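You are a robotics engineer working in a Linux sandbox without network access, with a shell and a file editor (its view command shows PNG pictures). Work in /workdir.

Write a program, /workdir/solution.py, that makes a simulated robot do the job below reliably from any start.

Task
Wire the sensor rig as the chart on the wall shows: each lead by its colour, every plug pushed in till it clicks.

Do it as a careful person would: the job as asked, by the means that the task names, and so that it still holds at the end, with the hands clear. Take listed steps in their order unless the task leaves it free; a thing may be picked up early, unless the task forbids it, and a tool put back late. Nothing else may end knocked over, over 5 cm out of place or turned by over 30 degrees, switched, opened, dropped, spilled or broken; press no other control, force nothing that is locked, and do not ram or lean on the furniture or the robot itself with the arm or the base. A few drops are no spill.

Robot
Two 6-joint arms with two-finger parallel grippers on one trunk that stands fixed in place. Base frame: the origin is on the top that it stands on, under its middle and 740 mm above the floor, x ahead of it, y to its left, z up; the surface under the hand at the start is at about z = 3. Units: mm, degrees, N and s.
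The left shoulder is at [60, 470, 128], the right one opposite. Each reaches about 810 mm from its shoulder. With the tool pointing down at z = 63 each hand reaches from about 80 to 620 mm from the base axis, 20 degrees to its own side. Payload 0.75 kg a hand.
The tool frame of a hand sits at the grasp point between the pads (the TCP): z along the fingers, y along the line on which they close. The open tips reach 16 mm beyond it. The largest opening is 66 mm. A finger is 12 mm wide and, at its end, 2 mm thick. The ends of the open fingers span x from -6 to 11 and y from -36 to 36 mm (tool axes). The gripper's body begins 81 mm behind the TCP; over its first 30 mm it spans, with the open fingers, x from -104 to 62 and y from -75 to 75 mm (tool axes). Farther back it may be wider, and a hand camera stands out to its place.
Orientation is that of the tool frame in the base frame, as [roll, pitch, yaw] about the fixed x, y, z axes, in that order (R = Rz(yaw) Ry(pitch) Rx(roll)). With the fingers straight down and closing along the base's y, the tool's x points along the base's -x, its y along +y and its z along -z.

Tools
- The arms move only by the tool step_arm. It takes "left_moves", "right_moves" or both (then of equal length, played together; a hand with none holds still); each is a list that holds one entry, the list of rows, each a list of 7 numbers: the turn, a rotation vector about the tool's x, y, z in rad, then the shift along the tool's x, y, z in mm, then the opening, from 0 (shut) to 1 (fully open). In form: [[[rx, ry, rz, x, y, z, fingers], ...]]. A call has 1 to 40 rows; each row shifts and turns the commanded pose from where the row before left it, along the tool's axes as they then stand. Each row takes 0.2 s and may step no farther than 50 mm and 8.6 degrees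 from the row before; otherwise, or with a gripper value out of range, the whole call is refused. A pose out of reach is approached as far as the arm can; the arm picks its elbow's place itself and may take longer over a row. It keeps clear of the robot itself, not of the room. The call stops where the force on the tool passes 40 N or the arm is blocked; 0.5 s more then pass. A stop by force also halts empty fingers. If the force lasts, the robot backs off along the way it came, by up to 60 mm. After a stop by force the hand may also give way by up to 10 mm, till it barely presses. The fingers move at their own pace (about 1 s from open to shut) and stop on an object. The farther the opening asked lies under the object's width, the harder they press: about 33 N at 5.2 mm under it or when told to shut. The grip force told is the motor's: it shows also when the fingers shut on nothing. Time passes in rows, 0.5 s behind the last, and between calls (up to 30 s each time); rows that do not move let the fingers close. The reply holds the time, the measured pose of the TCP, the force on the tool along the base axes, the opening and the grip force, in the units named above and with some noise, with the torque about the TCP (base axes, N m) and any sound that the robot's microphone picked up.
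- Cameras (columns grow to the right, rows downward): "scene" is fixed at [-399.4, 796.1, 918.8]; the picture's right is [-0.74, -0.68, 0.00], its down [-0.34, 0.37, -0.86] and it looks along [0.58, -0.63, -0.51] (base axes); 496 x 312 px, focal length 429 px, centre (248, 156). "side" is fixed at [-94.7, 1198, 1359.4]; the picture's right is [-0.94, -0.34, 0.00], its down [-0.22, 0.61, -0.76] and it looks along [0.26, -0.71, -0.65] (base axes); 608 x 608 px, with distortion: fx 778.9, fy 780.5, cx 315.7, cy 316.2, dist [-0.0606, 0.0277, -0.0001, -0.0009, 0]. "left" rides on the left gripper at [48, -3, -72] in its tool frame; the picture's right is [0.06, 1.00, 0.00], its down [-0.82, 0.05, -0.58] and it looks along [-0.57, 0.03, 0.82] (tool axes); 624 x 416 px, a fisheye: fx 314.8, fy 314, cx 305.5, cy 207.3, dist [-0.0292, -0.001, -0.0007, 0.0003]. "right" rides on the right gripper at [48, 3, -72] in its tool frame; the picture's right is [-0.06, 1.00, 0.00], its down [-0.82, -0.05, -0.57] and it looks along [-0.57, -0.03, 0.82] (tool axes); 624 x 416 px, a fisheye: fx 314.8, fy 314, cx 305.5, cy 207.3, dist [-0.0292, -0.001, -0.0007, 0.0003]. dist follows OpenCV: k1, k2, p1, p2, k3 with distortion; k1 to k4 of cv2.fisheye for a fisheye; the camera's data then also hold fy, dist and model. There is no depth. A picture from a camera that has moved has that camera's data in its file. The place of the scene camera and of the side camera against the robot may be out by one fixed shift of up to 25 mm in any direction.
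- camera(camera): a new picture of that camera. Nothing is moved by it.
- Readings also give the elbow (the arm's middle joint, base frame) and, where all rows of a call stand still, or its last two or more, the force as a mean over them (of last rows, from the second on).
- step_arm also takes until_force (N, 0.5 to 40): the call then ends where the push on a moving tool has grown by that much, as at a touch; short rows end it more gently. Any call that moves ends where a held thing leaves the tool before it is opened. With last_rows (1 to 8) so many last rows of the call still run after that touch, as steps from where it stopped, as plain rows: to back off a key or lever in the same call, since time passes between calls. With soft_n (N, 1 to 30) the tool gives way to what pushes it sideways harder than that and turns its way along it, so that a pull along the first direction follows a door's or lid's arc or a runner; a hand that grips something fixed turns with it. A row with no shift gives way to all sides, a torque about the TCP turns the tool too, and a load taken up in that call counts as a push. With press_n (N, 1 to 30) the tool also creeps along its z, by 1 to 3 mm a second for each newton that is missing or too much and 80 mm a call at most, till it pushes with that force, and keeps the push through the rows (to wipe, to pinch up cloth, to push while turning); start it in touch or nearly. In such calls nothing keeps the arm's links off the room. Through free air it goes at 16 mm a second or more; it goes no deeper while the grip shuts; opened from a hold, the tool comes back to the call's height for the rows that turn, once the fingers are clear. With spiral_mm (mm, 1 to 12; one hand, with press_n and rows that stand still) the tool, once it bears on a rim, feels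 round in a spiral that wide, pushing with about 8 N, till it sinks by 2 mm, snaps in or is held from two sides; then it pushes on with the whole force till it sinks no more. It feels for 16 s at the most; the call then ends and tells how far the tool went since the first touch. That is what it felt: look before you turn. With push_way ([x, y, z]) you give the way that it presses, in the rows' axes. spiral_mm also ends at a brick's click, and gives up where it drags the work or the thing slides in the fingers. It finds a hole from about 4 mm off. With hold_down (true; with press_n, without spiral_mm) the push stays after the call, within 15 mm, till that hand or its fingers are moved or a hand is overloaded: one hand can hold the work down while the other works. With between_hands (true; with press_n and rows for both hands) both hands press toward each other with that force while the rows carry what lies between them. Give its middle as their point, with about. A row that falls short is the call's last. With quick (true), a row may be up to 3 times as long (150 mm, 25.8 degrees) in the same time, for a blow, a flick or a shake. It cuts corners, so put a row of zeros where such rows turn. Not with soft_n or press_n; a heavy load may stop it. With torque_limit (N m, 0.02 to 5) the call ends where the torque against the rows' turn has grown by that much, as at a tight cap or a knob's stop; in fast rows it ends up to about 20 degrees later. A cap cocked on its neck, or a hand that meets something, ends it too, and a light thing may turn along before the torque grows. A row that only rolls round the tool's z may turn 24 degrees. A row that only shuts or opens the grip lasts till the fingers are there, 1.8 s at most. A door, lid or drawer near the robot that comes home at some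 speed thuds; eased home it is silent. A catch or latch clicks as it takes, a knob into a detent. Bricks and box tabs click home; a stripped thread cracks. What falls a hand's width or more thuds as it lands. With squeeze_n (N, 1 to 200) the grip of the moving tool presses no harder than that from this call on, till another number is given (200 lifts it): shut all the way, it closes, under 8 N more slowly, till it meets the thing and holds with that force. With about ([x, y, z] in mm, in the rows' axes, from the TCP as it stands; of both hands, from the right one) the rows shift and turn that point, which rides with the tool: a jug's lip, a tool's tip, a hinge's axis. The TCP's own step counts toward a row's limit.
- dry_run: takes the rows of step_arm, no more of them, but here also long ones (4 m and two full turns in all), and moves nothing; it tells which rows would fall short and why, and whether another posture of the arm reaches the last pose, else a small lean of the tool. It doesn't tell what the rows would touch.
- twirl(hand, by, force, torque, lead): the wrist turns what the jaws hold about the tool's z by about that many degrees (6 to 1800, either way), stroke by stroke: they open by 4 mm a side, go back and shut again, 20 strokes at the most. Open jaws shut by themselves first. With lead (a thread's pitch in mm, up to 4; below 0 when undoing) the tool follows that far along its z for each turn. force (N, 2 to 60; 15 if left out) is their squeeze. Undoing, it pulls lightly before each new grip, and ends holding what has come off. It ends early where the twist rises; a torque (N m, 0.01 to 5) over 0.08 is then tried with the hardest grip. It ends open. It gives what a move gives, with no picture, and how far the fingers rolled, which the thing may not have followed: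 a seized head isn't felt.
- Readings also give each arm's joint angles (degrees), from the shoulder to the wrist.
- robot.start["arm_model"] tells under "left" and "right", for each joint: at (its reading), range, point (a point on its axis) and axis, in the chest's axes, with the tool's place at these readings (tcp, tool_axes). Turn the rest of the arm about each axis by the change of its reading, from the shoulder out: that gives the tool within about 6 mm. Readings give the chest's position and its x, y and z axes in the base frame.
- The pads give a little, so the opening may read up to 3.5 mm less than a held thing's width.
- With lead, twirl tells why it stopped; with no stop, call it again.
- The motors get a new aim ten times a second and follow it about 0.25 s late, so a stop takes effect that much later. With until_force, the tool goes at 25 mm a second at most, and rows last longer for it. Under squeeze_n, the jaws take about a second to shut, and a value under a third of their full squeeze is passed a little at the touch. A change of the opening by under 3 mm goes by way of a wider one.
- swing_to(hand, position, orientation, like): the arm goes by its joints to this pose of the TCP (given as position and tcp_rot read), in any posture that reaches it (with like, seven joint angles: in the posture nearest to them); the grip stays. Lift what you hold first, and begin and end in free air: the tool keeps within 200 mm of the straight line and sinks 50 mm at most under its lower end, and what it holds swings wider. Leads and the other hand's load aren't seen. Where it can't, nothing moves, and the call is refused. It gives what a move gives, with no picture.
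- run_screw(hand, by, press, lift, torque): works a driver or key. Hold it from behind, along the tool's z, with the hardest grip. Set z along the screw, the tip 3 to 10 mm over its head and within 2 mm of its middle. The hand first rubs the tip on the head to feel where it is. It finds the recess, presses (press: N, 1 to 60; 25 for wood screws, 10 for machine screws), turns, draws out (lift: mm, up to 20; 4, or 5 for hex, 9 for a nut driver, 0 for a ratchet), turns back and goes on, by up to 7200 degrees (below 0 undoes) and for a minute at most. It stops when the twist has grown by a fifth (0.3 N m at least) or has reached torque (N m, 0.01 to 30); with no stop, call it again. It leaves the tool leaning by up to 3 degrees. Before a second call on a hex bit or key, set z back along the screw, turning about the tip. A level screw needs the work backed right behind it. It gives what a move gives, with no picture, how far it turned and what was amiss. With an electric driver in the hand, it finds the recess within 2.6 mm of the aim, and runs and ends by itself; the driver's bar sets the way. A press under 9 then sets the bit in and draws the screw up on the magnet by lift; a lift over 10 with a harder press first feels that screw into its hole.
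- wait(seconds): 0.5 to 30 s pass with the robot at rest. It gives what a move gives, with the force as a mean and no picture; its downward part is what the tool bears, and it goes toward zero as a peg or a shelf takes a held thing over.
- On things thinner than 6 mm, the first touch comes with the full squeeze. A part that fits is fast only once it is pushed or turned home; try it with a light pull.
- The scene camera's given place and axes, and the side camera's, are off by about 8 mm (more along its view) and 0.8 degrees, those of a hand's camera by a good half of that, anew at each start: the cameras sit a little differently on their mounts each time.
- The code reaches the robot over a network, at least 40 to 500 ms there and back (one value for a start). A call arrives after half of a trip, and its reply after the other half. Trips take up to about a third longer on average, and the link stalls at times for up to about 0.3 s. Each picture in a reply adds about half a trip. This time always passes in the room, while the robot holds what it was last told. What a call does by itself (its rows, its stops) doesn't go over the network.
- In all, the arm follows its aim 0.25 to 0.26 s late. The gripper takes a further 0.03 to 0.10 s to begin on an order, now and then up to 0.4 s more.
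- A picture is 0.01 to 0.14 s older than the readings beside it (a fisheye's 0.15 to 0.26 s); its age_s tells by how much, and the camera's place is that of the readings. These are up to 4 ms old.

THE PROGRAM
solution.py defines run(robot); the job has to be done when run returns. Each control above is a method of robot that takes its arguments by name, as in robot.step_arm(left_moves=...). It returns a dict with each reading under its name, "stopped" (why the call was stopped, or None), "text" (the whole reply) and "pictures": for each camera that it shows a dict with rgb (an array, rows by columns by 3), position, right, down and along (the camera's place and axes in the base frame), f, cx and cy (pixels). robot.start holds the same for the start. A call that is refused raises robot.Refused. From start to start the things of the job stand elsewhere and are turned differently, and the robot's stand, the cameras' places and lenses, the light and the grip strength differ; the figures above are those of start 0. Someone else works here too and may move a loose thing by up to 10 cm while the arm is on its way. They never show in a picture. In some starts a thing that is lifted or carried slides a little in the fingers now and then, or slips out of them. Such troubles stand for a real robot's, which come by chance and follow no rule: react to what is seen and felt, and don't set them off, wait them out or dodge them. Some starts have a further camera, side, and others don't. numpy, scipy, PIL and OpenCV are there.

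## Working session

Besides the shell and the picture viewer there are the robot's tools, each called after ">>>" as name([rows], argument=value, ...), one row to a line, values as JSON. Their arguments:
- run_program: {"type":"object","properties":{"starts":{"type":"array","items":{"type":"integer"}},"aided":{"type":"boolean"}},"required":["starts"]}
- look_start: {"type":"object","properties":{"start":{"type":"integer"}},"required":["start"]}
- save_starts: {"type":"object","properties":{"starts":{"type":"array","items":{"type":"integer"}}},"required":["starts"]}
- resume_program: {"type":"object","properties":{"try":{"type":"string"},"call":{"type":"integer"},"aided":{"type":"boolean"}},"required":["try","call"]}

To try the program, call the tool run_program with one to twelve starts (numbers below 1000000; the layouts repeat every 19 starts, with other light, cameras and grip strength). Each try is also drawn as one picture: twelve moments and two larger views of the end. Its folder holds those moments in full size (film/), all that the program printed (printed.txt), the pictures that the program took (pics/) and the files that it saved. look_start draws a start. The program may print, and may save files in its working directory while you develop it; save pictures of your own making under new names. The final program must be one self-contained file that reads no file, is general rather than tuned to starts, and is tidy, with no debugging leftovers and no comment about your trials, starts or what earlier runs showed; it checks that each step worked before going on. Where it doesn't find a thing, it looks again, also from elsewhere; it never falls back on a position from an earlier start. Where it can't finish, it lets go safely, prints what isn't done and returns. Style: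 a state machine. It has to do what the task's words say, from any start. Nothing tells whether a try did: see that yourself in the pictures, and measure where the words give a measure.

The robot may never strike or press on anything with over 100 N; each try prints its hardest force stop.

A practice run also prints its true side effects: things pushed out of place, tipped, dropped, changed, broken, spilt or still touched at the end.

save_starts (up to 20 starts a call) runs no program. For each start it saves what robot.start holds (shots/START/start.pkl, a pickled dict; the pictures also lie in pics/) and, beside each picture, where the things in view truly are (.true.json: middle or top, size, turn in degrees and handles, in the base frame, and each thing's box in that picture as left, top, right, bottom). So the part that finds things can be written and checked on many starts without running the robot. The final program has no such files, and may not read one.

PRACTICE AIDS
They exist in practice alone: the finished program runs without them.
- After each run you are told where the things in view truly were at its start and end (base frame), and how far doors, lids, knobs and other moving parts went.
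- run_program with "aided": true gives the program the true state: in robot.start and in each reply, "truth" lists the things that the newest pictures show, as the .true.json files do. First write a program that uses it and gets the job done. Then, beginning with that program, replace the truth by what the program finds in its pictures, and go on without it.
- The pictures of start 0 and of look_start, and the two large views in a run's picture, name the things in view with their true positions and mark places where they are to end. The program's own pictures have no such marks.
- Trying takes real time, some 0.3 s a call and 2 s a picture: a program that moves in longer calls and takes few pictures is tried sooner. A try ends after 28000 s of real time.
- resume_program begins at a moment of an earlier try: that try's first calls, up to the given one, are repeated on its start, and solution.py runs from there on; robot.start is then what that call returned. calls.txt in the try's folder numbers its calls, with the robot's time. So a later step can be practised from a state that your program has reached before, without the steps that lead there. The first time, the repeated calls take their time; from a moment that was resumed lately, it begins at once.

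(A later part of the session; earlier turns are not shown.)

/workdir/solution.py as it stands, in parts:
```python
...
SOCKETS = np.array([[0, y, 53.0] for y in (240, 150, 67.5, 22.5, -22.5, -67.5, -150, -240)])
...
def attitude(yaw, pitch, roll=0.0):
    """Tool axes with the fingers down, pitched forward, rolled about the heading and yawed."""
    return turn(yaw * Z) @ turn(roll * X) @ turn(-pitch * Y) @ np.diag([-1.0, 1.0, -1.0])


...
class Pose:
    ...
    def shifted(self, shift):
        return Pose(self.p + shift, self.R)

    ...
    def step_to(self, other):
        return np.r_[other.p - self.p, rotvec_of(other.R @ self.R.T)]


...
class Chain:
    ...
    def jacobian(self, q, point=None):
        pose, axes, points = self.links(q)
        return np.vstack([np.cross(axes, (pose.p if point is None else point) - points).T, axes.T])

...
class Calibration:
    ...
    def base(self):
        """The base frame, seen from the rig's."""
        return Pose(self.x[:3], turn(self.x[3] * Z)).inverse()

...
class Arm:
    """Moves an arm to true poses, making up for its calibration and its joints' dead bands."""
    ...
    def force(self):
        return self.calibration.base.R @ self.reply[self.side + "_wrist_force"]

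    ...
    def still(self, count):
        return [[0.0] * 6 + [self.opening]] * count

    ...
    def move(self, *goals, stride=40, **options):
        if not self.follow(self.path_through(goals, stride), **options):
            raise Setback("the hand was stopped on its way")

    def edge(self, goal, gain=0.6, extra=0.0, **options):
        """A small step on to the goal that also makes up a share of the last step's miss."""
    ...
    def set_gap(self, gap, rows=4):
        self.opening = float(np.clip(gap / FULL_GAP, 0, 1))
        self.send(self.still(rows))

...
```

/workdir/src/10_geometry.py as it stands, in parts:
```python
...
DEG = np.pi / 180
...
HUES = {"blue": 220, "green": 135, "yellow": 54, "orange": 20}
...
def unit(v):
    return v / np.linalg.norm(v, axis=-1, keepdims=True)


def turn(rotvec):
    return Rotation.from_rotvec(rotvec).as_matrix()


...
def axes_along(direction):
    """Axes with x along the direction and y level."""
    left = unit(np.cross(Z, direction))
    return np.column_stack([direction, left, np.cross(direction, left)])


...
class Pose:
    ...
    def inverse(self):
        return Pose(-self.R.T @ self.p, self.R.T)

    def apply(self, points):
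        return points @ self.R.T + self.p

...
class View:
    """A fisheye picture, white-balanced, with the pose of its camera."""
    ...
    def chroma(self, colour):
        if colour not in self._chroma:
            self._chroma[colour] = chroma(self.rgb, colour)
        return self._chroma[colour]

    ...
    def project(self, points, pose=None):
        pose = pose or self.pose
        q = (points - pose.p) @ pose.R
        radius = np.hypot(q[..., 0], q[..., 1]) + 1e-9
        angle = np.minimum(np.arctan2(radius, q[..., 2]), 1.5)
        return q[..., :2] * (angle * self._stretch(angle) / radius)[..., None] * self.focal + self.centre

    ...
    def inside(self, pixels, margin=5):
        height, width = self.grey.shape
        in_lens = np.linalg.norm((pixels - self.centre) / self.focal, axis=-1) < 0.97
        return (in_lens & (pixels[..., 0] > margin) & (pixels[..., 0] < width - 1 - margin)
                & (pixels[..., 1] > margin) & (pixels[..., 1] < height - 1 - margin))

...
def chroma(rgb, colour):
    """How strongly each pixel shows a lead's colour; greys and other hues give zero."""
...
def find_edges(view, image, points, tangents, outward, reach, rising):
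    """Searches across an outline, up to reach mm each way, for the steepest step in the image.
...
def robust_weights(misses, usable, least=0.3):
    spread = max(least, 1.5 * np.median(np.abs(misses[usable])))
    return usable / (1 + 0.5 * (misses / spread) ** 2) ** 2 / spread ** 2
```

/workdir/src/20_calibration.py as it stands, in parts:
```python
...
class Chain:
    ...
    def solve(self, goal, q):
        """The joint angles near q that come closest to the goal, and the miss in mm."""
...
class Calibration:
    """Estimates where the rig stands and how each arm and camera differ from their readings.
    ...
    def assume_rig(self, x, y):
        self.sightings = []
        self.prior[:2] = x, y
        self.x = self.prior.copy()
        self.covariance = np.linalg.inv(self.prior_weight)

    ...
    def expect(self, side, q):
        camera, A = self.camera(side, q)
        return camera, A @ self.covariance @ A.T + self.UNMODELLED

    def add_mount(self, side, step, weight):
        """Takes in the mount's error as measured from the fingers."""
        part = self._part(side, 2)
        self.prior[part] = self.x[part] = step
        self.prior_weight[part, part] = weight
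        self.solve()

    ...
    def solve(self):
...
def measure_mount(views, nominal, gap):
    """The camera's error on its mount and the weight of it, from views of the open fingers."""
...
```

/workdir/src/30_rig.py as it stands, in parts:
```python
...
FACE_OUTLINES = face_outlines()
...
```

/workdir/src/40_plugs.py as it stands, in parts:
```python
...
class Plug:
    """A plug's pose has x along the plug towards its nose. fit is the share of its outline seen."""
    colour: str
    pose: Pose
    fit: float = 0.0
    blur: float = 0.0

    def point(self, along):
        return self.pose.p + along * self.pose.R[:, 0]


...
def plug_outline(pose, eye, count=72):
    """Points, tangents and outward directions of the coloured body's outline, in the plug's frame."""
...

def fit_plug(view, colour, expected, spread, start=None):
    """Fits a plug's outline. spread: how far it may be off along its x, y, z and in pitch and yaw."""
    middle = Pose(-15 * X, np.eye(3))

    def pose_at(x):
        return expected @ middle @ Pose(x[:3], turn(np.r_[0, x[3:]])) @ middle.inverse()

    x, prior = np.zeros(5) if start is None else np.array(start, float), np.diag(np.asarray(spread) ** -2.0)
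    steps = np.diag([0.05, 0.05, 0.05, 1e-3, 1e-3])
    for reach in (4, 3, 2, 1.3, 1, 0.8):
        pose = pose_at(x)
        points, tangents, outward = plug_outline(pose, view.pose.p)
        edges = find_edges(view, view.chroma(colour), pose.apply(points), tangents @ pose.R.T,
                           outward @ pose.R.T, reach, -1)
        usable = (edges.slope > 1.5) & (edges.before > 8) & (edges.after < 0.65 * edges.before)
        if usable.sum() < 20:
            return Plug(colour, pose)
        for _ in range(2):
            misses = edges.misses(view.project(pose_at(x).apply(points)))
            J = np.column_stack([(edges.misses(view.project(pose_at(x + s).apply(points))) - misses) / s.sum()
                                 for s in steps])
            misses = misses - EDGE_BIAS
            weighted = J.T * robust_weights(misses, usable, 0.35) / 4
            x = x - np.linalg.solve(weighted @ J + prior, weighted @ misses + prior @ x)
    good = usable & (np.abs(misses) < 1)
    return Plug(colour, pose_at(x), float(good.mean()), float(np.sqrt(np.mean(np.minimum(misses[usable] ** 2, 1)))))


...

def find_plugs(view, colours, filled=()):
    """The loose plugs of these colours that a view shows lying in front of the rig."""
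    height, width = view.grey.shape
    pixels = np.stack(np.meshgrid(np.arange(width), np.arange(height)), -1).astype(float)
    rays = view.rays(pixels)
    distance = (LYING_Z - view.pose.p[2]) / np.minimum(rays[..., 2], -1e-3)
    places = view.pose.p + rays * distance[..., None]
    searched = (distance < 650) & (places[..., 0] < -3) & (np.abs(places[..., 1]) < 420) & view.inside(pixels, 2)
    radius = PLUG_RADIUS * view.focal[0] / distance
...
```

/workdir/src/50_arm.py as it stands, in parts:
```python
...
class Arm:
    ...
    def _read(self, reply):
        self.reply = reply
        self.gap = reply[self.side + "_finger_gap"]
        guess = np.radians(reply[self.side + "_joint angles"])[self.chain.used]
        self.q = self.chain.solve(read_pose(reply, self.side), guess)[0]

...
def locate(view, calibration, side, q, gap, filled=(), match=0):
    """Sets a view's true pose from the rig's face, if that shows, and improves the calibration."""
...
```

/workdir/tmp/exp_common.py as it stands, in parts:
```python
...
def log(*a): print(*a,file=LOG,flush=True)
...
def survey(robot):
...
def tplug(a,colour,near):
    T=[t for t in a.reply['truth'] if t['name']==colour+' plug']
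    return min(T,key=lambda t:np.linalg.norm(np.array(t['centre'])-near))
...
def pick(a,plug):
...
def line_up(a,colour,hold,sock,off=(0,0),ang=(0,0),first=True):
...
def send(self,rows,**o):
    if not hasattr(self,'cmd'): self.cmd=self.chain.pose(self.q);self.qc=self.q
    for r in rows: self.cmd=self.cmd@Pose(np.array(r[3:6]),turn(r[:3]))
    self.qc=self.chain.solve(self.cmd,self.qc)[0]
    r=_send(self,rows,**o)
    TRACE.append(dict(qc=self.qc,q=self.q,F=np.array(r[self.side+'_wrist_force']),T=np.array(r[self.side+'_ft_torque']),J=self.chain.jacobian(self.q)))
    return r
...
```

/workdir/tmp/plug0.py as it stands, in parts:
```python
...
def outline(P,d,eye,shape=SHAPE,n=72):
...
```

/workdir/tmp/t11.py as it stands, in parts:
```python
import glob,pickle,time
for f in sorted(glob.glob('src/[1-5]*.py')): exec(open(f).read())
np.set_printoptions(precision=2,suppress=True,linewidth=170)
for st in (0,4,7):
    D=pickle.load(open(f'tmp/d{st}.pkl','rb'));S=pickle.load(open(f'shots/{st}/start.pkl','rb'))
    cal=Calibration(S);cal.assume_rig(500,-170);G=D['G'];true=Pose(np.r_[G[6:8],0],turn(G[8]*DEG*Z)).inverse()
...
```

View /workdir/tmp/a.png

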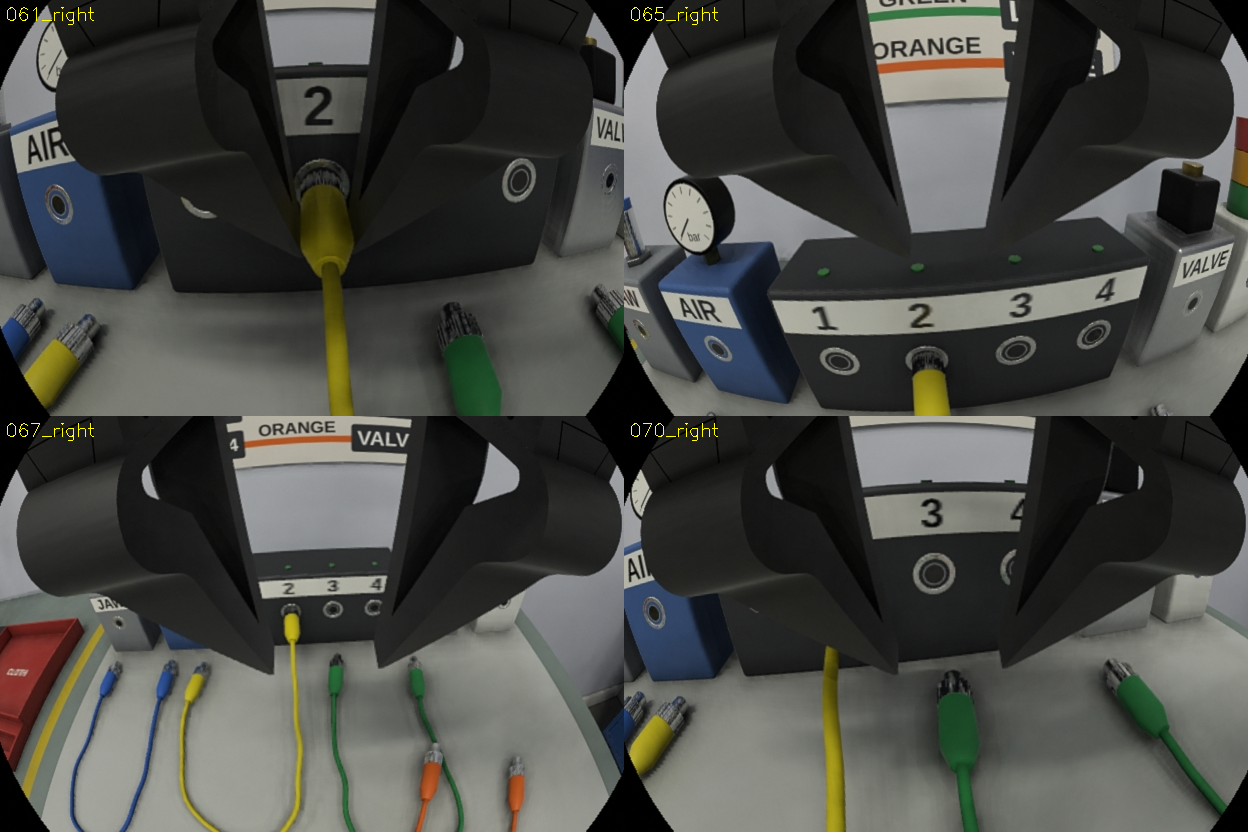

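```bash
cd /workdir && python3 - <<'E'
s=open('src/40_plugs.py').read()
old=s[s.index("def fit_plug("):s.index("def find_plugs(")]
new='''def fit_plug(view, colour, expected, spread, bloom=(0.45, 0.3)):
    """Fits a plug's outline. spread: how far it may be off along its x, y, z and in pitch and yaw.

    bloom: by how many pixels the colour is expected to spill over the outline, and that figure's spread.
    """
    middle = Pose(-15 * X, np.eye(3))

    def pose_at(x):
        return expected @ middle @ Pose(x[:3], turn(np.r_[0, x[3:5]])) @ middle.inverse()

    x, prior = np.zeros(6), np.diag(np.r_[spread, bloom[1]] ** -2.0)
    steps = np.diag([0.05, 0.05, 0.05, 1e-3, 1e-3])
    for reach in (4, 3, 2, 1.3, 1, 0.8):
        pose = pose_at(x)
        points, tangents, outward = plug_outline(pose, view.pose.p)
        edges = find_edges(view, view.chroma(colour), pose.apply(points), tangents @ pose.R.T,
                           outward @ pose.R.T, reach, -1)
        usable = (edges.slope > 1.5) & (edges.before > 8) & (edges.after < 0.65 * edges.before)
        if usable.sum() < 20:
            return Plug(colour, pose)
        for _ in range(2):
            misses = edges.misses(view.project(pose_at(x).apply(points)))
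            J = np.column_stack([(edges.misses(view.project(pose_at(x[:5] + s).apply(points))) - misses) / s.sum()
                                 for s in steps] + [np.ones(len(points))])
            misses = misses + bloom[0] + x[5]
            weighted = J.T * robust_weights(misses, usable, 0.35) / 4
            x = x - np.linalg.solve(weighted @ J + prior, weighted @ misses + prior @ x)
    fit = np.mean(usable & (np.abs(misses) < 1))
    return Plug(colour, pose_at(x), fit, np.sqrt(np.mean(np.minimum(misses[usable] ** 2, 1))), bloom[0] + x[5])


LYING_SPREAD = (15, 15, 1.5, 0.05, 0.5)


'''
s=s.replace(old,new).replace("    blur: float = 0.0\n","    blur: float = 0.0\n    bloom: float = 0.0\n")
open('src/40_plugs.py','w').write(s)
E
cat > tmp/t14.py <<'E'
import glob,pickle,time
for f in sorted(glob.glob('src/[1-5]*.py')): exec(open(f).read())
np.set_printoptions(precision=2,suppress=True,linewidth=170)
for st in (0,4,7):
    D=pickle.load(open(f'tmp/d{st}.pkl','rb'));S=pickle.load(open(f'shots/{st}/start.pkl','rb'))
    cal=Calibration(S);cal.assume_rig(500,-170);G=D['G'];true=Pose(np.r_[G[6:8],0],turn(G[8]*DEG*Z)).inverse()
    T=[(n,true.apply(C+5.5*d),d) for n,C,d in D['T']];E=[]
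    side='right'
    rs=[r for r in D['rec'] if r['side']==side and r['pic'] is not None]
    rs.sort(key=lambda r:len(r.get('sock',{}))<6)
    cal.add_mount(side,*measure_mount([View(r['pic']) for r in rs[:3]],cal.mounts[side],rs[0]['read'][side+'_finger_gap']))
    for n,r in enumerate(rs):
        v=View(r['pic']);q=np.radians(r['read'][side+'_joint angles'])[cal.chains[side].used]
        q=cal.chains[side].solve(v.reported@cal.mounts[side].inverse(),q)[0]
        locate(v,cal,side,q,66,match=(6 if n==0 else 3 if n<3 else 0))
        for c,P,d in T:
            P=np.r_[P[:2],10.5];d=unit(np.r_[d[:2],0])
            if not v.inside(v.project(P),30): continue
            p=fit_plug(v,c,Pose(P,axes_along(d)),(3,3,.1,.01,.1),(0,2))
            if p.fit>.8: E.append([list(HUES).index(c),np.linalg.norm(P-v.pose.p),p.bloom,p.blur,(p.pose.p-P)@d])
    E=np.array(E)
    for lo,hi in ((0,150),(150,220),(220,300),(300,700)):
        k=(E[:,1]>lo)&(E[:,1]<hi);print(st,lo,k.sum(),E[k].mean(0)[1:],E[k].std(0)[2:],np.array([E[k&(E[:,0]==c),2].mean() for c in range(4)]))
E
python3 tmp/t14.py 2>&1 | grep -v -i warn | grep -v 'ret ='
```

```text
  k=(E[:,1]>lo)&(E[:,1]<hi);print(st,lo,k.sum(),E[k].mean(0)[1:],E[k].std(0)[2:],np.array([E[k&(E[:,0]==c),2].mean() for c in range(4)]))
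0 0 7 [136.55  -0.39   0.17   0.25] [0.06 0.04 0.32] [  nan -0.39 -0.39 -0.4 ]
0 150 20 [189.89  -0.42   0.18   0.06] [0.09 0.05 0.48] [-0.32 -0.49 -0.35 -0.4 ]
0 220 62 [261.    -0.47   0.19   0.27] [0.07 0.05 0.4 ] [-0.42 -0.49 -0.47 -0.42]
0 300 42 [345.09  -0.47   0.19   0.61] [0.09 0.04 0.44] [-0.45 -0.55 -0.45 -0.47]
4 0 6 [140.07  -0.59   0.17   1.46] [0.11 0.03 0.09] [  nan -0.64   nan -0.38]
4 150 42 [189.76  -0.52   0.19   1.63] [0.15 0.06 0.39] [-0.4  -0.63 -0.48 -0.38]
4 220 49 [260.56  -0.51   0.19   1.9 ] [0.17 0.05 0.25] [-0.43 -0.75 -0.49 -0.37]
4 300 22 [331.36  -0.48   0.19   2.09] [0.1  0.03 0.41] [-0.49 -0.72 -0.45 -0.44]
7 0 2 [139.59  -0.57   0.14   0.08] [0.02 0.01 0.05] [  nan   nan -0.57   nan]
7 150 44 [190.5   -0.44   0.16  -0.19] [0.09 0.03 0.28] [-0.36 -0.46 -0.48 -0.36]
7 220 65 [262.72  -0.41   0.16  -0.18] [0.09 0.03 0.3 ] [-0.36 -0.46 -0.39 -0.35]
7 300 24 [339.33  -0.4    0.18  -0.2 ] [0.08 0.04 0.21] [-0.39 -0.46   nan -0.38]
```

```bash
cd /workdir && sed -i 's/bloom=(0.45, 0.3)/shrink=(0.47, 0.15)/; s/bloom: by how many pixels the colour is expected to spill over the outline, and that figure.s spread./shrink: by how many pixels shading is expected to draw the outline in, and that figure'"'"'s spread./; s/bloom\[1\]/shrink[1]/; s/misses + bloom\[0\] + x\[5\]/misses - shrink[0] - x[5]/; s/\[np.ones(len(points))\])/[-np.ones(len(points))])/; s/bloom\[0\] + x\[5\]/shrink[0] + x[5]/; s/bloom: float/shrink: float/' src/40_plugs.py && cat >> tmp/exp_common.py <<'E'
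REC=[]
_look=Arm.look
def look(self,filled=(),match=0):
    cam=self.robot.camera
    class Spy:
        def camera(s,**k):
            s.r=cam(**k);return s.r
    robot=self.robot;self.robot=spy=Spy()
    try: v=_look(self,filled,match)
    finally: self.robot=robot
    REC.append(dict(pic=spy.r['pictures'][self.side],truth=spy.r.get('truth'),side=self.side,q=self.q,gap=self.gap,filled=tuple(filled),match=match,pose=(v.pose.p,v.pose.R),located=v.located))
    return v
Arm.look=look
E
cat src/[1-5]*.py tmp/exp_common.py > solution.py && cat >> solution.py <<'E'
def push(a,goal,tip,colour,near):
    K=np.array([75,160,237,70,70,20.])
    F=0;prev=np.zeros(6)
    for k in range(20):
        F+=2.0
        J=a.chain.jacobian(a.q);extra_=J[:3].T@(a.calibration.base.R.T@X)*F/1000/K
        e=a.pose.step_to(goal(-tip()[0]))*.5
        e+=J@(extra_-prev);prev=extra_
        R=a.pose.R
        a.send([[*(R.T@e[3:]),*(R.T@e[:3]),0]]+a.still(2))
        t=tplug(a,colour,near)
        log(k,tip(),a.force,t['centre'],t['yaw'],t['tilt'],a.reply.get('heard'))
        if a.reply['stopped'] or a.reply.get('heard') or a.force[0]<-33: break
    e=-J@prev;a.send([[*(R.T@e[3:]/2),*(R.T@e[:3]/2),0]]*2+a.still(2));log('relax',tip(),a.force)
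def run(robot):
    cal,a,V=survey(robot)
    filled=[]
    for colour,sock,y in (('yellow',3,40),('green',4,0),('green',7,-200),('orange',5,0)):
        a.opening=1
        a.move(Pose(np.array([-200,0,200.]),attitude(0,15*DEG)));v=a.look(filled=filled)
        ps=[p for p in find_plugs(v,[colour],filled) if p.fit>.7]
        plug=min(ps,key=lambda p:abs(p.pose.p[1]-y))
        hold=pick(a,plug)
        hold,goal,tip=line_up(a,colour,hold,sock)
        near=cal.base.inverse().apply(SOCKETS[sock]-25*X)
        for s in (0,-2.5): a.edge(goal(s),.5)
        push(a,goal,tip,colour,near)
        filled.append(sock)
        a.look(filled)
        a.set_gap(24);log('released',tip());a.move(a.pose.shifted(60*Z-20*X));a.look(filled)
        log(tplug(a,colour,near))
    pickle.dump(REC,open('rec.pkl','wb'))
E
```

```text
(no output)
```

>>> run_program(starts=[0], aided=true)

```text
start 0: the program ran to its end; ended at 236 s after 175 calls; force stops 0; side effects: none; picture: runs/011_start0/film.png
truly, at the start (base frame, mm): yellow lead middle [345.0, -97.0, 6.0]; yellow plug middle [469.0, -75.0, 11.0], turned -100.0 degrees; yellow plug middle [456.0, -158.0, 11.0], turned -100.0 degrees; blue lead middle [354.0, 9.0, 6.0]; blue plug middle [474.0, 51.0, 11.0], turned -90.0 degrees; blue plug middle [474.0, -33.0, 11.0], turned -90.0 degrees; orange lead middle [226.0, -284.0, 6.0]; orange plug middle [353.0, -292.0, 11.0], turned -113.0 degrees; orange plug middle [320.0, -369.0, 11.0], turned -113.0 degrees; green lead middle [349.0, -261.0, 7.0]; green plug middle [473.0, -221.0, 11.0], turned -98.0 degrees; green plug middle [461.0, -305.0, 11.0], turned -98.0 degrees; black loupe middle [260.0, 410.0, 20.0], turned -90.0 degrees; red caddy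 middle [450.0, 290.0, 15.0], turned -90.0 degrees; orange oilstone middle [250.0, 338.0, 13.0], turned 0.0 degrees; marking blue tin middle [260.0, 255.0, 16.0], turned -90.0 degrees
truly, at the end (base frame, mm): yellow lead middle [375.0, -134.0, 17.0]; yellow plug middle [470.0, -72.0, 10.0], turned -98.0 degrees; yellow plug middle [511.0, -178.0, 52.0], turned -88.0 degrees; blue lead middle [354.0, 9.0, 6.0]; blue plug middle [474.0, 51.0, 11.0], turned -90.0 degrees; blue plug middle [474.0, -33.0, 11.0], turned -90.0 degrees; orange lead middle [333.0, -265.0, 19.0]; orange plug middle [511.0, -268.0, 52.0], turned -89.0 degrees; orange plug middle [319.0, -372.0, 10.0], turned -113.0 degrees; green lead middle [394.0, -368.0, 23.0]; green plug middle [486.0, -229.0, 10.0], turned -54.0 degrees; green plug middle [511.0, -440.0, 54.0], turned -89.0 degrees; black loupe middle [260.0, 410.0, 20.0], turned -90.0 degrees; red caddy middle [450.0, 290.0, 15.0], turned -90.0 degrees; orange oilstone middle [250.0, 338.0, 13.0], turned 0.0 degrees; marking blue tin middle [260.0, 255.0, 16.0], turned -90.0 degrees
```

```bash
cd /workdir && cat $(ls -d runs/* | tail -1)/log.txt
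```

```text
located True [ 518.98 -203.51   -0.22   -0.01]
[True, True, True, True] [ 521.26 -200.33    0.17   -0.  ] [  0.03  -0.26   0.05   0.25   1.63  -2.93   0.    -0.04   0.03   0.15   0.07   0.    18.93 124.86 157.23  -0.48   0.28  -0.01]
plug [-65.1   40.33  13.13] 0.9444444444444444 0.15871034883299534 True
hover [-0.3   0.   -0.65 -0.    0.   -0.  ]
down [ 1.58 -1.03  0.68  0.   -0.01 -0.  ] [0.4 1.  3.9]
gap 13.8 [ 1.77 -2.12  0.4  -0.   -0.   -0.  ]
hold [-10.96   1.9   17.87] [-9.49 -0.22 17.08] [0.31 1.87 0.52] 0.9166666666666666 0.2895520841380883
[[-0.08 -0.68 -0.43 -0.28  0.43 -0.38  0.02]
 [-0.74  0.25 -1.37  0.61 -0.7  -0.57  1.44]
 [ 0.64 -0.09 -1.35 -0.68 -1.17  0.31  0.69]] [-0.51 -0.02  0.07] 0.9166666666666666 True
0 [ 2.85 -0.03 -1.08] [-6.7  -3.71  1.7 ] [505.0, -177.0, 50.0] -89.0 96 None
1 [ 3.28 -0.15 -1.01] [-7.8  -2.31  0.8 ] [505.0, -177.0, 50.0] -89.0 96 None
2 [ 3.57 -0.16 -1.02] [-9.7  -3.01  1.1 ] [506.0, -177.0, 50.0] -88.0 96 None
3 [ 4.07 -0.33 -0.9 ] [-10.9   -2.21   0.4 ] [506.0, -177.0, 50.0] -89.0 96 None
4 [ 4.49 -0.57 -0.65] [-14.3   -3.32  -1.9 ] [506.0, -177.0, 50.0] -88.0 96 None
5 [ 4.75 -0.75 -0.64] [-15.4   -2.42  -0.8 ] [507.0, -178.0, 50.0] -88.0 96 None
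6 [ 4.95 -0.78 -0.54] [-16.2   -2.42  -1.6 ] [507.0, -178.0, 50.0] -88.0 96 None
7 [ 5.18 -0.57 -0.68] [-19.49  -5.82  -2.3 ] [507.0, -178.0, 51.0] -88.0 95 None
8 [ 5.48 -0.76 -0.57] [-16.    -0.82  -1.5 ] [508.0, -178.0, 51.0] -88.0 95 None
9 [ 6.86 -1.08  0.13] [-17.4   -1.22  -3.5 ] [509.0, -178.0, 51.0] -88.0 95 None
10 [ 8.42 -1.24  1.23] [-18.5   -1.62  -4.9 ] [510.0, -178.0, 52.0] -88.0 94 snap
relax [ 8.84 -0.75  1.45] [ 1.6 -3.3 -6.3]
released [6.91 0.94 0.9 ]
{'name': 'yellow plug', 'centre': [511.0, -178.0, 52.0], 'size': [15.0, 15.0, 55.0], 'yaw': -88.0, 'tilt': 93, 'foot_top_z': [41.0, 63.0]}
plug [-47.93 -22.64  13.02] 0.9444444444444444 0.16968097079137193 True
hover [-0.44  0.4   1.44  0.   -0.    0.  ]
down [-0.23 -0.49  0.34 -0.    0.   -0.  ] [-4.  -2.5  4.8]
gap 14.0 [ 0.08 -0.49  0.25 -0.    0.   -0.  ]
hold [-12.75   0.51  18.76] [-10.89  -0.13  17.92] [-0.05  1.38 -0.09] 0.9166666666666666 0.3628815450872157
[[-0.76  0.48 -1.47 -0.01  0.54  0.8  -0.5 ]
 [-0.79 -0.29 -0.18 -1.45 -0.05 -0.03  1.39]
 [ 0.19  0.53 -0.92 -0.65 -0.46  0.06  0.17]] [-0.21 -0.17  0.32] 0.9027777777777778 True
0 [-1.62  2.97 -2.45] [-10.8  -3.5  -0.1] [500.0, -219.0, 48.0] -90.0 91 None
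1 [-1.67  2.97 -2.65] [-7.7  2.8  2.6] [501.0, -219.0, 48.0] -90.0 91 None
2 [-1.7   2.94 -2.39] [-8.9  2.  -0.2] [501.0, -219.0, 48.0] -90.0 91 None
3 [-1.58  2.93 -2.33] [-9.4  4.9 -0.9] [501.0, -219.0, 48.0] -90.0 91 None
4 [-1.58  2.9  -2.46] [-8.2  7.6 -0.3] [501.0, -219.0, 48.0] -90.0 91 None
5 [-1.68  2.65 -2.35] [-9.7  7.3 -4.1] [501.0, -219.0, 48.0] -90.0 91 None
6 [-1.59  2.59 -2.16] [-8.6 10.3 -4. ] [501.0, -219.0, 48.0] -90.0 91 None
7 [-1.59  2.22 -2.06] [-10.2   9.7  -4.8] [501.0, -220.0, 48.0] -90.0 91 None
8 [-1.5   1.55 -1.56] [-10.   11.4  -4.4] [501.0, -220.0, 48.0] -89.0 91 None
9 [-1.38  1.1  -0.91] [-12.2  10.   -5.2] [501.0, -221.0, 49.0] -89.0 90 None
10 [-1.4   0.26  0.08] [-17.    8.5  -7.7] [501.0, -221.0, 49.0] -89.0 90 None
11 [-1.3  -0.17  0.5 ] [-19.    8.3  -5.5] [501.0, -222.0, 50.0] -89.0 89 None
12 [-0.66 -0.67  2.04] [-20.9   7.   -3.8] [501.0, -222.0, 51.0] -89.0 87 None
13 [-0.54 -0.86  2.61] [-27.1   3.2  -5.5] [501.0, -222.0, 51.0] -89.0 87 None
14 [-0.35 -1.04  2.9 ] [-28.9   4.9  -1.9] [501.0, -222.0, 51.0] -89.0 86 None
15 [-0.02 -1.16  3.47] [-32.2    3.81  -1.8 ] [501.0, -222.0, 52.0] -90.0 85 None
16 [ 0.47 -1.23  3.97] [-37.4    0.41  -0.5 ] [501.0, -223.0, 52.0] -90.0 85 None
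relax [ 0.03 -2.77  4.03] [-6.6 -1.6  0.3]
released [  5.13 -11.33   4.76]
{'name': 'green plug', 'centre': [494.0, -222.0, 11.0], 'size': [15.0, 15.0, 55.0], 'yaw': -97.0, 'tilt': 90, 'foot_top_z': [2.0, 19.0]}
plug [ -60.59 -105.55   12.86] 0.9444444444444444 0.2224519855828662 True
hover [-0.09  0.88  0.32  0.   -0.   -0.  ]
down [-0.8   1.31  0.38 -0.    0.    0.01] [2.  0.9 4.3]
gap 13.9 [-0.9   1.31  0.39 -0.    0.    0.01]
hold [-13.67  -1.28  19.61] [-11.25  -0.14  18.1 ] [-0.14  2.23 -0.22] 0.875 0.4022612861518992
[[-0.94 -0.95 -1.32 -0.6  -0.09 -0.54  0.55]
 [-3.74 -0.03 -0.24  0.47  1.11  1.71  1.03]
 [ 0.08  0.5  -0.89 -0.33  0.81 -1.01 -0.13]] [ 0.17 -0.06 -0.11] 0.8888888888888888 True
0 [3.14 0.93 0.11] [-8.3  0.3  1.4] [505.0, -440.0, 51.0] -90.0 94 None
1 [3.35 1.01 0.04] [-11.5   0.9   0.2] [505.0, -440.0, 51.0] -90.0 94 None
2 [3.72 1.05 0.51] [-10.2   1.2   0. ] [506.0, -440.0, 51.0] -90.0 94 None
3 [3.92 1.06 0.61] [-10.4   2.2  -2.1] [506.0, -440.0, 51.0] -90.0 94 None
4 [4.26 0.74 0.9 ] [-13.7   0.6  -2. ] [506.0, -440.0, 52.0] -89.0 93 None
5 [4.5  0.71 0.78] [-14.7   1.1  -1. ] [507.0, -440.0, 52.0] -89.0 93 None
6 [4.78 0.83 0.76] [-15.1   2.4  -1.9] [507.0, -440.0, 52.0] -89.0 93 None
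7 [5.16 0.56 0.99] [-17.6   1.3  -2.3] [507.0, -440.0, 52.0] -89.0 93 None
8 [8.66 0.56 3.88] [-17.9   0.4  -3.7] [510.0, -440.0, 53.0] -89.0 89 snap
relax [8.79 0.61 3.8 ] [-0.1  1.2 -0.5]
released [ 7.59 -3.56  2.54]
{'name': 'green plug', 'centre': [511.0, -440.0, 54.0], 'size': [15.0, 15.0, 55.0], 'yaw': -89.0, 'tilt': 89, 'foot_top_z': [44.0, 63.0]}
plug [-169.09  -96.23   11.73] 0.9444444444444444 0.18676334863446847 True
hover [ 0.48 -2.12 -0.28 -0.    0.   -0.01]
down [ 0.25 -0.96  0.03 -0.   -0.   -0.  ] [1.5 0.6 3.9]
gap 14.3 [-0.23 -0.47 -0.17 -0.   -0.    0.  ]
hold [-12.46   0.5   19.63] [-10.78  -0.16  18.62] [0.08 0.73 0.13] 0.9166666666666666 0.30178900737264613
[[-0.73 -0.02 -0.22  0.2  -1.12  0.77  0.28]
 [-1.39  0.11  0.33 -0.08  1.51 -0.87  0.26]
 [-0.55  0.17 -0.73 -0.58  0.12 -0.16  0.1 ]] [ 0.13 -0.05 -0.54] 0.9305555555555556 True
0 [ 2.65 -0.03  0.13] [-10.3   -4.59   3.1 ] [505.0, -267.0, 51.0] -90.0 93 None
1 [ 2.84 -0.03  0.23] [-9.1  -2.89  1.7 ] [505.0, -267.0, 51.0] -90.0 93 None
2 [3.07 0.08 0.08] [-13.1   -3.09   0.3 ] [506.0, -267.0, 52.0] -90.0 93 None
3 [ 3.84 -0.02  0.15] [-12.2   -3.09   1.3 ] [506.0, -267.0, 51.0] -90.0 93 None
4 [ 4.1  -0.04  0.16] [-15.5   -2.59   1.3 ] [507.0, -267.0, 52.0] -90.0 93 None
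5 [ 4.76 -0.31  0.42] [-16.5   -3.09   1.5 ] [507.0, -267.0, 51.0] -90.0 93 None
6 [ 6.25 -0.34  0.45] [-13.7   -0.59  -0.6 ] [509.0, -268.0, 51.0] -90.0 94 None
7 [ 6.45 -0.35  0.56] [-16.6   -1.39  -1.9 ] [509.0, -267.0, 51.0] -90.0 94 None
8 [ 7.05 -0.41  0.66] [-18.4   -1.89  -3.7 ] [509.0, -268.0, 52.0] -89.0 93 None
9 [ 8.45 -0.62  0.98] [-17.9   -2.19  -4.1 ] [511.0, -268.0, 52.0] -89.0 93 snap
relax [ 8.65 -0.47  1.31] [ 1.  -1.7 -1.5]
released [ 6.58 -1.93 -0.3 ]
{'name': 'orange plug', 'centre': [511.0, -268.0, 52.0], 'size': [15.0, 15.0, 55.0], 'yaw': -89.0, 'tilt': 92, 'foot_top_z': [43.0, 62.0]}
```

```bash
cd /workdir && python3 tmp/t10.py | head -4; cat > tmp/t15.py <<'E'
import glob,pickle,time
for f in sorted(glob.glob('src/[1-5]*.py')): exec(open(f).read())
np.set_printoptions(precision=2,suppress=True,linewidth=170)
R=pickle.load(open('runs/011_start0/rec.pkl','rb'));S=pickle.load(open(f'shots/0/start.pkl','rb'))
cal=Calibration(S);cal.assume_rig(500,-200);V=[]
for n,r in enumerate(R):
    v=View(r['pic']);V.append(v);pre=cal.expect('right',r['q'])[0]
    locate(v,cal,'right',r['q'],r['gap'],r['filled'],r['match'])
    if n==2: cal.add_mount('right',*measure_mount(V,cal.mounts['right'],r['gap']))
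    E=[]
    for t in r['truth']:
        if t['name'].endswith('plug') and t['centre'][2]<12:
            d=np.array([np.cos((t['yaw']+90)*DEG),np.sin((t['yaw']+90)*DEG),0]);P=np.array(t['centre'])-[528,-200,0]+5.5*d;P[2]=10.5
            if v.inside(v.project(P),30):
                p=fit_plug(v,t['name'].split()[0],Pose(P,axes_along(d)),(15,15,15,.01,.1),(.45,.05))
                if p.fit>.8: E.append(p.pose.p-P)
    print(n,v.located,v.pose.p,'innov',pre.step_to(v.pose)*np.r_[1,1,1,[57.3]*3],'plug err',len(E),np.mean(E,0) if E else '',cal.x[:3],cal.x[8]/DEG)
E
python3 tmp/t15.py
```

```text
0 right mount [ 0.49  1.82  2.86 -0.65  0.15 -0.13] [0.37 0.48 0.32 0.21 0.32 0.19]
  located 36 36 t 0.1 err vs BA mean [ 0.15  0.12  0.04  0.02  0.01 -0.03] sd [0.59 0.42 0.66 0.05 0.2  0.07] 
  first [ 0.97  0.25  1.07  0.    0.36 -0.06] [ 1.19  0.25  0.79 -0.04  0.37 -0.03] [ 0.89  1.09  0.69 -0.11  0.2  -0.15] 
  innov sd [0.28 0.42 0.36 0.06 0.05 0.06] rig [ 524.09 -198.84    2.04    0.  ]
0 True [-314.99   -2.02  261.81] innov [-21.49  -4.71  -1.09  -2.26   1.14   1.59] plug err 6 [ 3.12  1.23 -2.18] [ 518.98 -203.51   -0.22] 1.1168704228419677
1 True [-246.85    2.47  300.19] innov [-3.86 -0.21  0.19  0.22 -0.2   0.08] plug err 6 [ 0.6   1.14 -0.09] [ 520.41 -205.34   -0.34] 1.3459690205979096
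2 True [-244.03 -146.2   195.44] innov [-2.38 -1.42 -0.18 -0.21 -0.05  0.14] plug err 6 [ 1.18  1.61 -0.36] [ 521.3  -200.05    0.19] 1.5781631084592427
3 True [-281.7     6.05  289.79] innov [-0.17  0.17  0.32 -0.07 -0.    0.14] plug err 5 [ 0.94  0.03 -0.26] [ 521.26 -200.33    0.17] 1.6337450862530594
4 True [-267.73    3.7   257.67] innov [-0.13  0.12 -0.36 -0.04  0.06  0.04] plug err 8 [ 1.3   1.19 -0.6 ] [ 521.33 -200.38    0.18] 1.6335212161351482
5 True [-163.11   62.85   97.25] innov [-0.31 -0.11 -0.77 -0.1   0.05  0.02] plug err 5 [ 1.49 -0.9   3.01] [ 521.44 -200.38    0.09] 1.6270885470524477
6 True [-160.96   60.73  120.21] innov [-0.97 -0.01 -0.21 -0.03  0.02  0.02] plug err 4 [ 0.77 -0.66  2.85] [ 521.63 -200.58   -0.21] 1.562029109558842
7 True [-139.53   27.54   96.04] innov [-0.83 -0.04  0.08 -0.03 -0.    0.03] plug err 2 [ 0.45 -0.61  3.49] [ 521.67 -200.72   -0.39] 1.4895639956544646
8 True [-108.71   26.68   96.45] innov [-0.39  0.04 -0.22 -0.06  0.02 -0.02] plug err 0  [ 521.66 -200.83   -0.41] 1.4802424435170947
9 True [-132.76   27.92  161.8 ] innov [-0.04 -0.28  0.13 -0.04  0.01 -0.05] plug err 0  [ 521.65 -200.74   -0.38] 1.4732767640607285
10 True [-267.66    4.16  255.82] innov [ 0.18  0.12 -0.24  0.02  0.02  0.02] plug err 7 [ 1.37  1.31 -0.86] [ 521.62 -200.73   -0.37] 1.4614382589825843
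11 True [-144.11   -2.07   98.93] innov [-0.14 -0.03  0.13 -0.03 -0.01  0.03] plug err 2 [ 1.04 -0.81  2.83] [ 521.59 -200.77   -0.39] 1.453432553787771
12 True [-144.34   -5.34  122.62] innov [-0.45  0.14  0.1  -0.04 -0.    0.04] plug err 1 [ 0.86 -1.17  2.29] [ 521.53 -200.89   -0.4 ] 1.4370943462077022
13 True [-139.52  -18.08   98.28] innov [-0.29 -0.2   0.32 -0.05 -0.02  0.01] plug err 1 [ 0.58 -0.44  2.81] [ 521.47 -200.9    -0.43] 1.4151609520512833
14 True [-118.45  -19.52  100.45] innov [-0.15  0.05 -0.11 -0.04  0.01  0.04] plug err 0  [ 521.47 -200.95   -0.38] 1.4164718961973874
15 True [-134.27  -26.74  163.17] innov [ 0.02 -0.16  0.08 -0.04  0.   -0.06] plug err 0  [ 521.49 -200.9    -0.36] 1.411970951442594
16 True [-267.49    3.1   255.76] innov [ 0.09  0.03 -0.05  0.03  0.02 -0.01] plug err 7 [ 1.42  0.93 -0.89] [ 521.45 -200.91   -0.37] 1.4059448978042155
17 True [-156.26  -88.93  102.94] innov [-0.13  0.31  0.2   0.01 -0.01  0.03] plug err 2 [-0.17 -0.06  3.18] [ 521.33 -201.03   -0.42] 1.389938217523471
18 True [-156.58  -88.19  120.69] innov [ 0.42  0.12 -1.22  0.1   0.12 -0.03] plug err 1 [0.18 0.32 1.22] [ 521.44 -201.02   -0.3 ] 1.4173747003140673
19 True [-140.98 -235.45   97.28] innov [ 0.26 -0.11 -0.13 -0.08 -0.01 -0.01] plug err 0  [ 521.59 -200.86   -0.11] 1.4044322938906997
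20 True [-110.93 -235.43   99.87] innov [ 0.26 -0.44 -0.38 -0.04  0.02 -0.03] plug err 0  [ 521.86 -200.64   -0.  ] 1.4078922011330197
21 True [-135.48 -239.21  160.07] innov [ 0.13 -0.71 -0.21 -0.07  0.01 -0.05] plug err 0  [ 522.16 -200.33    0.05] 1.3886431146761389
22 True [-267.45    4.07  244.73] innov [-0.13  0.09 -0.05 -0.03  0.02  0.04] plug err 5 [ 1.04  1.23 -0.62] [ 522.17 -200.33    0.05] 1.3946073006478894
23 True [-258.34  -51.9   106.59] innov [ 0.13  0.67 -0.54 -0.11  0.09  0.16] plug err 2 [ 0.07 -0.32  1.28] [ 522.29 -200.23    0.1 ] 1.3796294723809963
24 True [-258.79  -56.23  120.93] innov [ 0.17  0.87 -0.58 -0.08  0.11  0.1 ] plug err 2 [ 1.75 -0.08 -0.41] [ 522.36 -200.13    0.15] 1.360841859120511
25 True [-140.16  -62.61   96.93] innov [ 0.18 -0.09 -0.5   0.05  0.04 -0.01] plug err 1 [-0.08 -0.06  1.79] [ 522.39 -200.14    0.14] 1.3764448089443055
26 True [-110.7   -63.58   98.94] innov [-0.06 -0.08  0.04 -0.02  0.   -0.01] plug err 1 [0.03 0.15 2.77] [ 522.39 -200.13    0.14] 1.3737374609009225
27 True [-132.57  -63.6   159.1 ] innov [ 0.12 -0.28 -0.12 -0.04  0.03 -0.03] plug err 0  [ 522.39 -200.09    0.11] 1.3712391944652387
```

```bash
cd /workdir && cat > tmp/t16.py <<'E'
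import glob,pickle,time
for f in sorted(glob.glob('src/[1-5]*.py')): exec(open(f).read())
np.set_printoptions(precision=2,suppress=True,linewidth=170)
R=pickle.load(open('runs/011_start0/rec.pkl','rb'))
r=R[5];v=View(r['pic']);v.pose=Pose(*r['pose']);S=2
im=cv2.resize(np.ascontiguousarray(r['pic']['rgb'][...,::-1]),None,fx=S,fy=S,interpolation=cv2.INTER_CUBIC)
def dots(P,c):
    for p in v.project(P): cv2.circle(im,tuple(np.round((p+.5)*S-.5).astype(int).tolist()),1,c,-1)
dots(FACE_OUTLINES[0],(0,0,255))
dots(np.array([[0,y,3.] for y in range(-92,93,4)]),(255,0,0))
for t in r['truth']:
    if t['name'].endswith('plug') and t['centre'][2]<12:
        d=np.array([np.cos((t['yaw']+90)*DEG),np.sin((t['yaw']+90)*DEG),0]);P=np.array(t['centre'])-[528,-200,0]+5.5*d;P[2]=10.5
        p=Pose(P,axes_along(d));dots(p.apply(plug_outline(p,v.pose.p)[0]),(255,0,255))
cv2.imwrite('tmp/a.png',im[::-1,::-1])
print({k:x for k,x in r['pic'].items() if k!='rgb'})
E
python3 tmp/t16.py
```

```text
{'position': array([ 359.9, -133.6,   97.9]), 'right': array([0.24, 0.97, 0.06]), 'down': array([ 0.4 , -0.16,  0.9 ]), 'along': array([ 0.88, -0.19, -0.43]), 'f': 314.8, 'cx': 305.5, 'cy': 207.3, 'fy': 314.0, 'dist': array([-0.03, -0.  , -0.  ,  0.  ]), 'model': 'fisheye', 'age_s': 0.177}
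```

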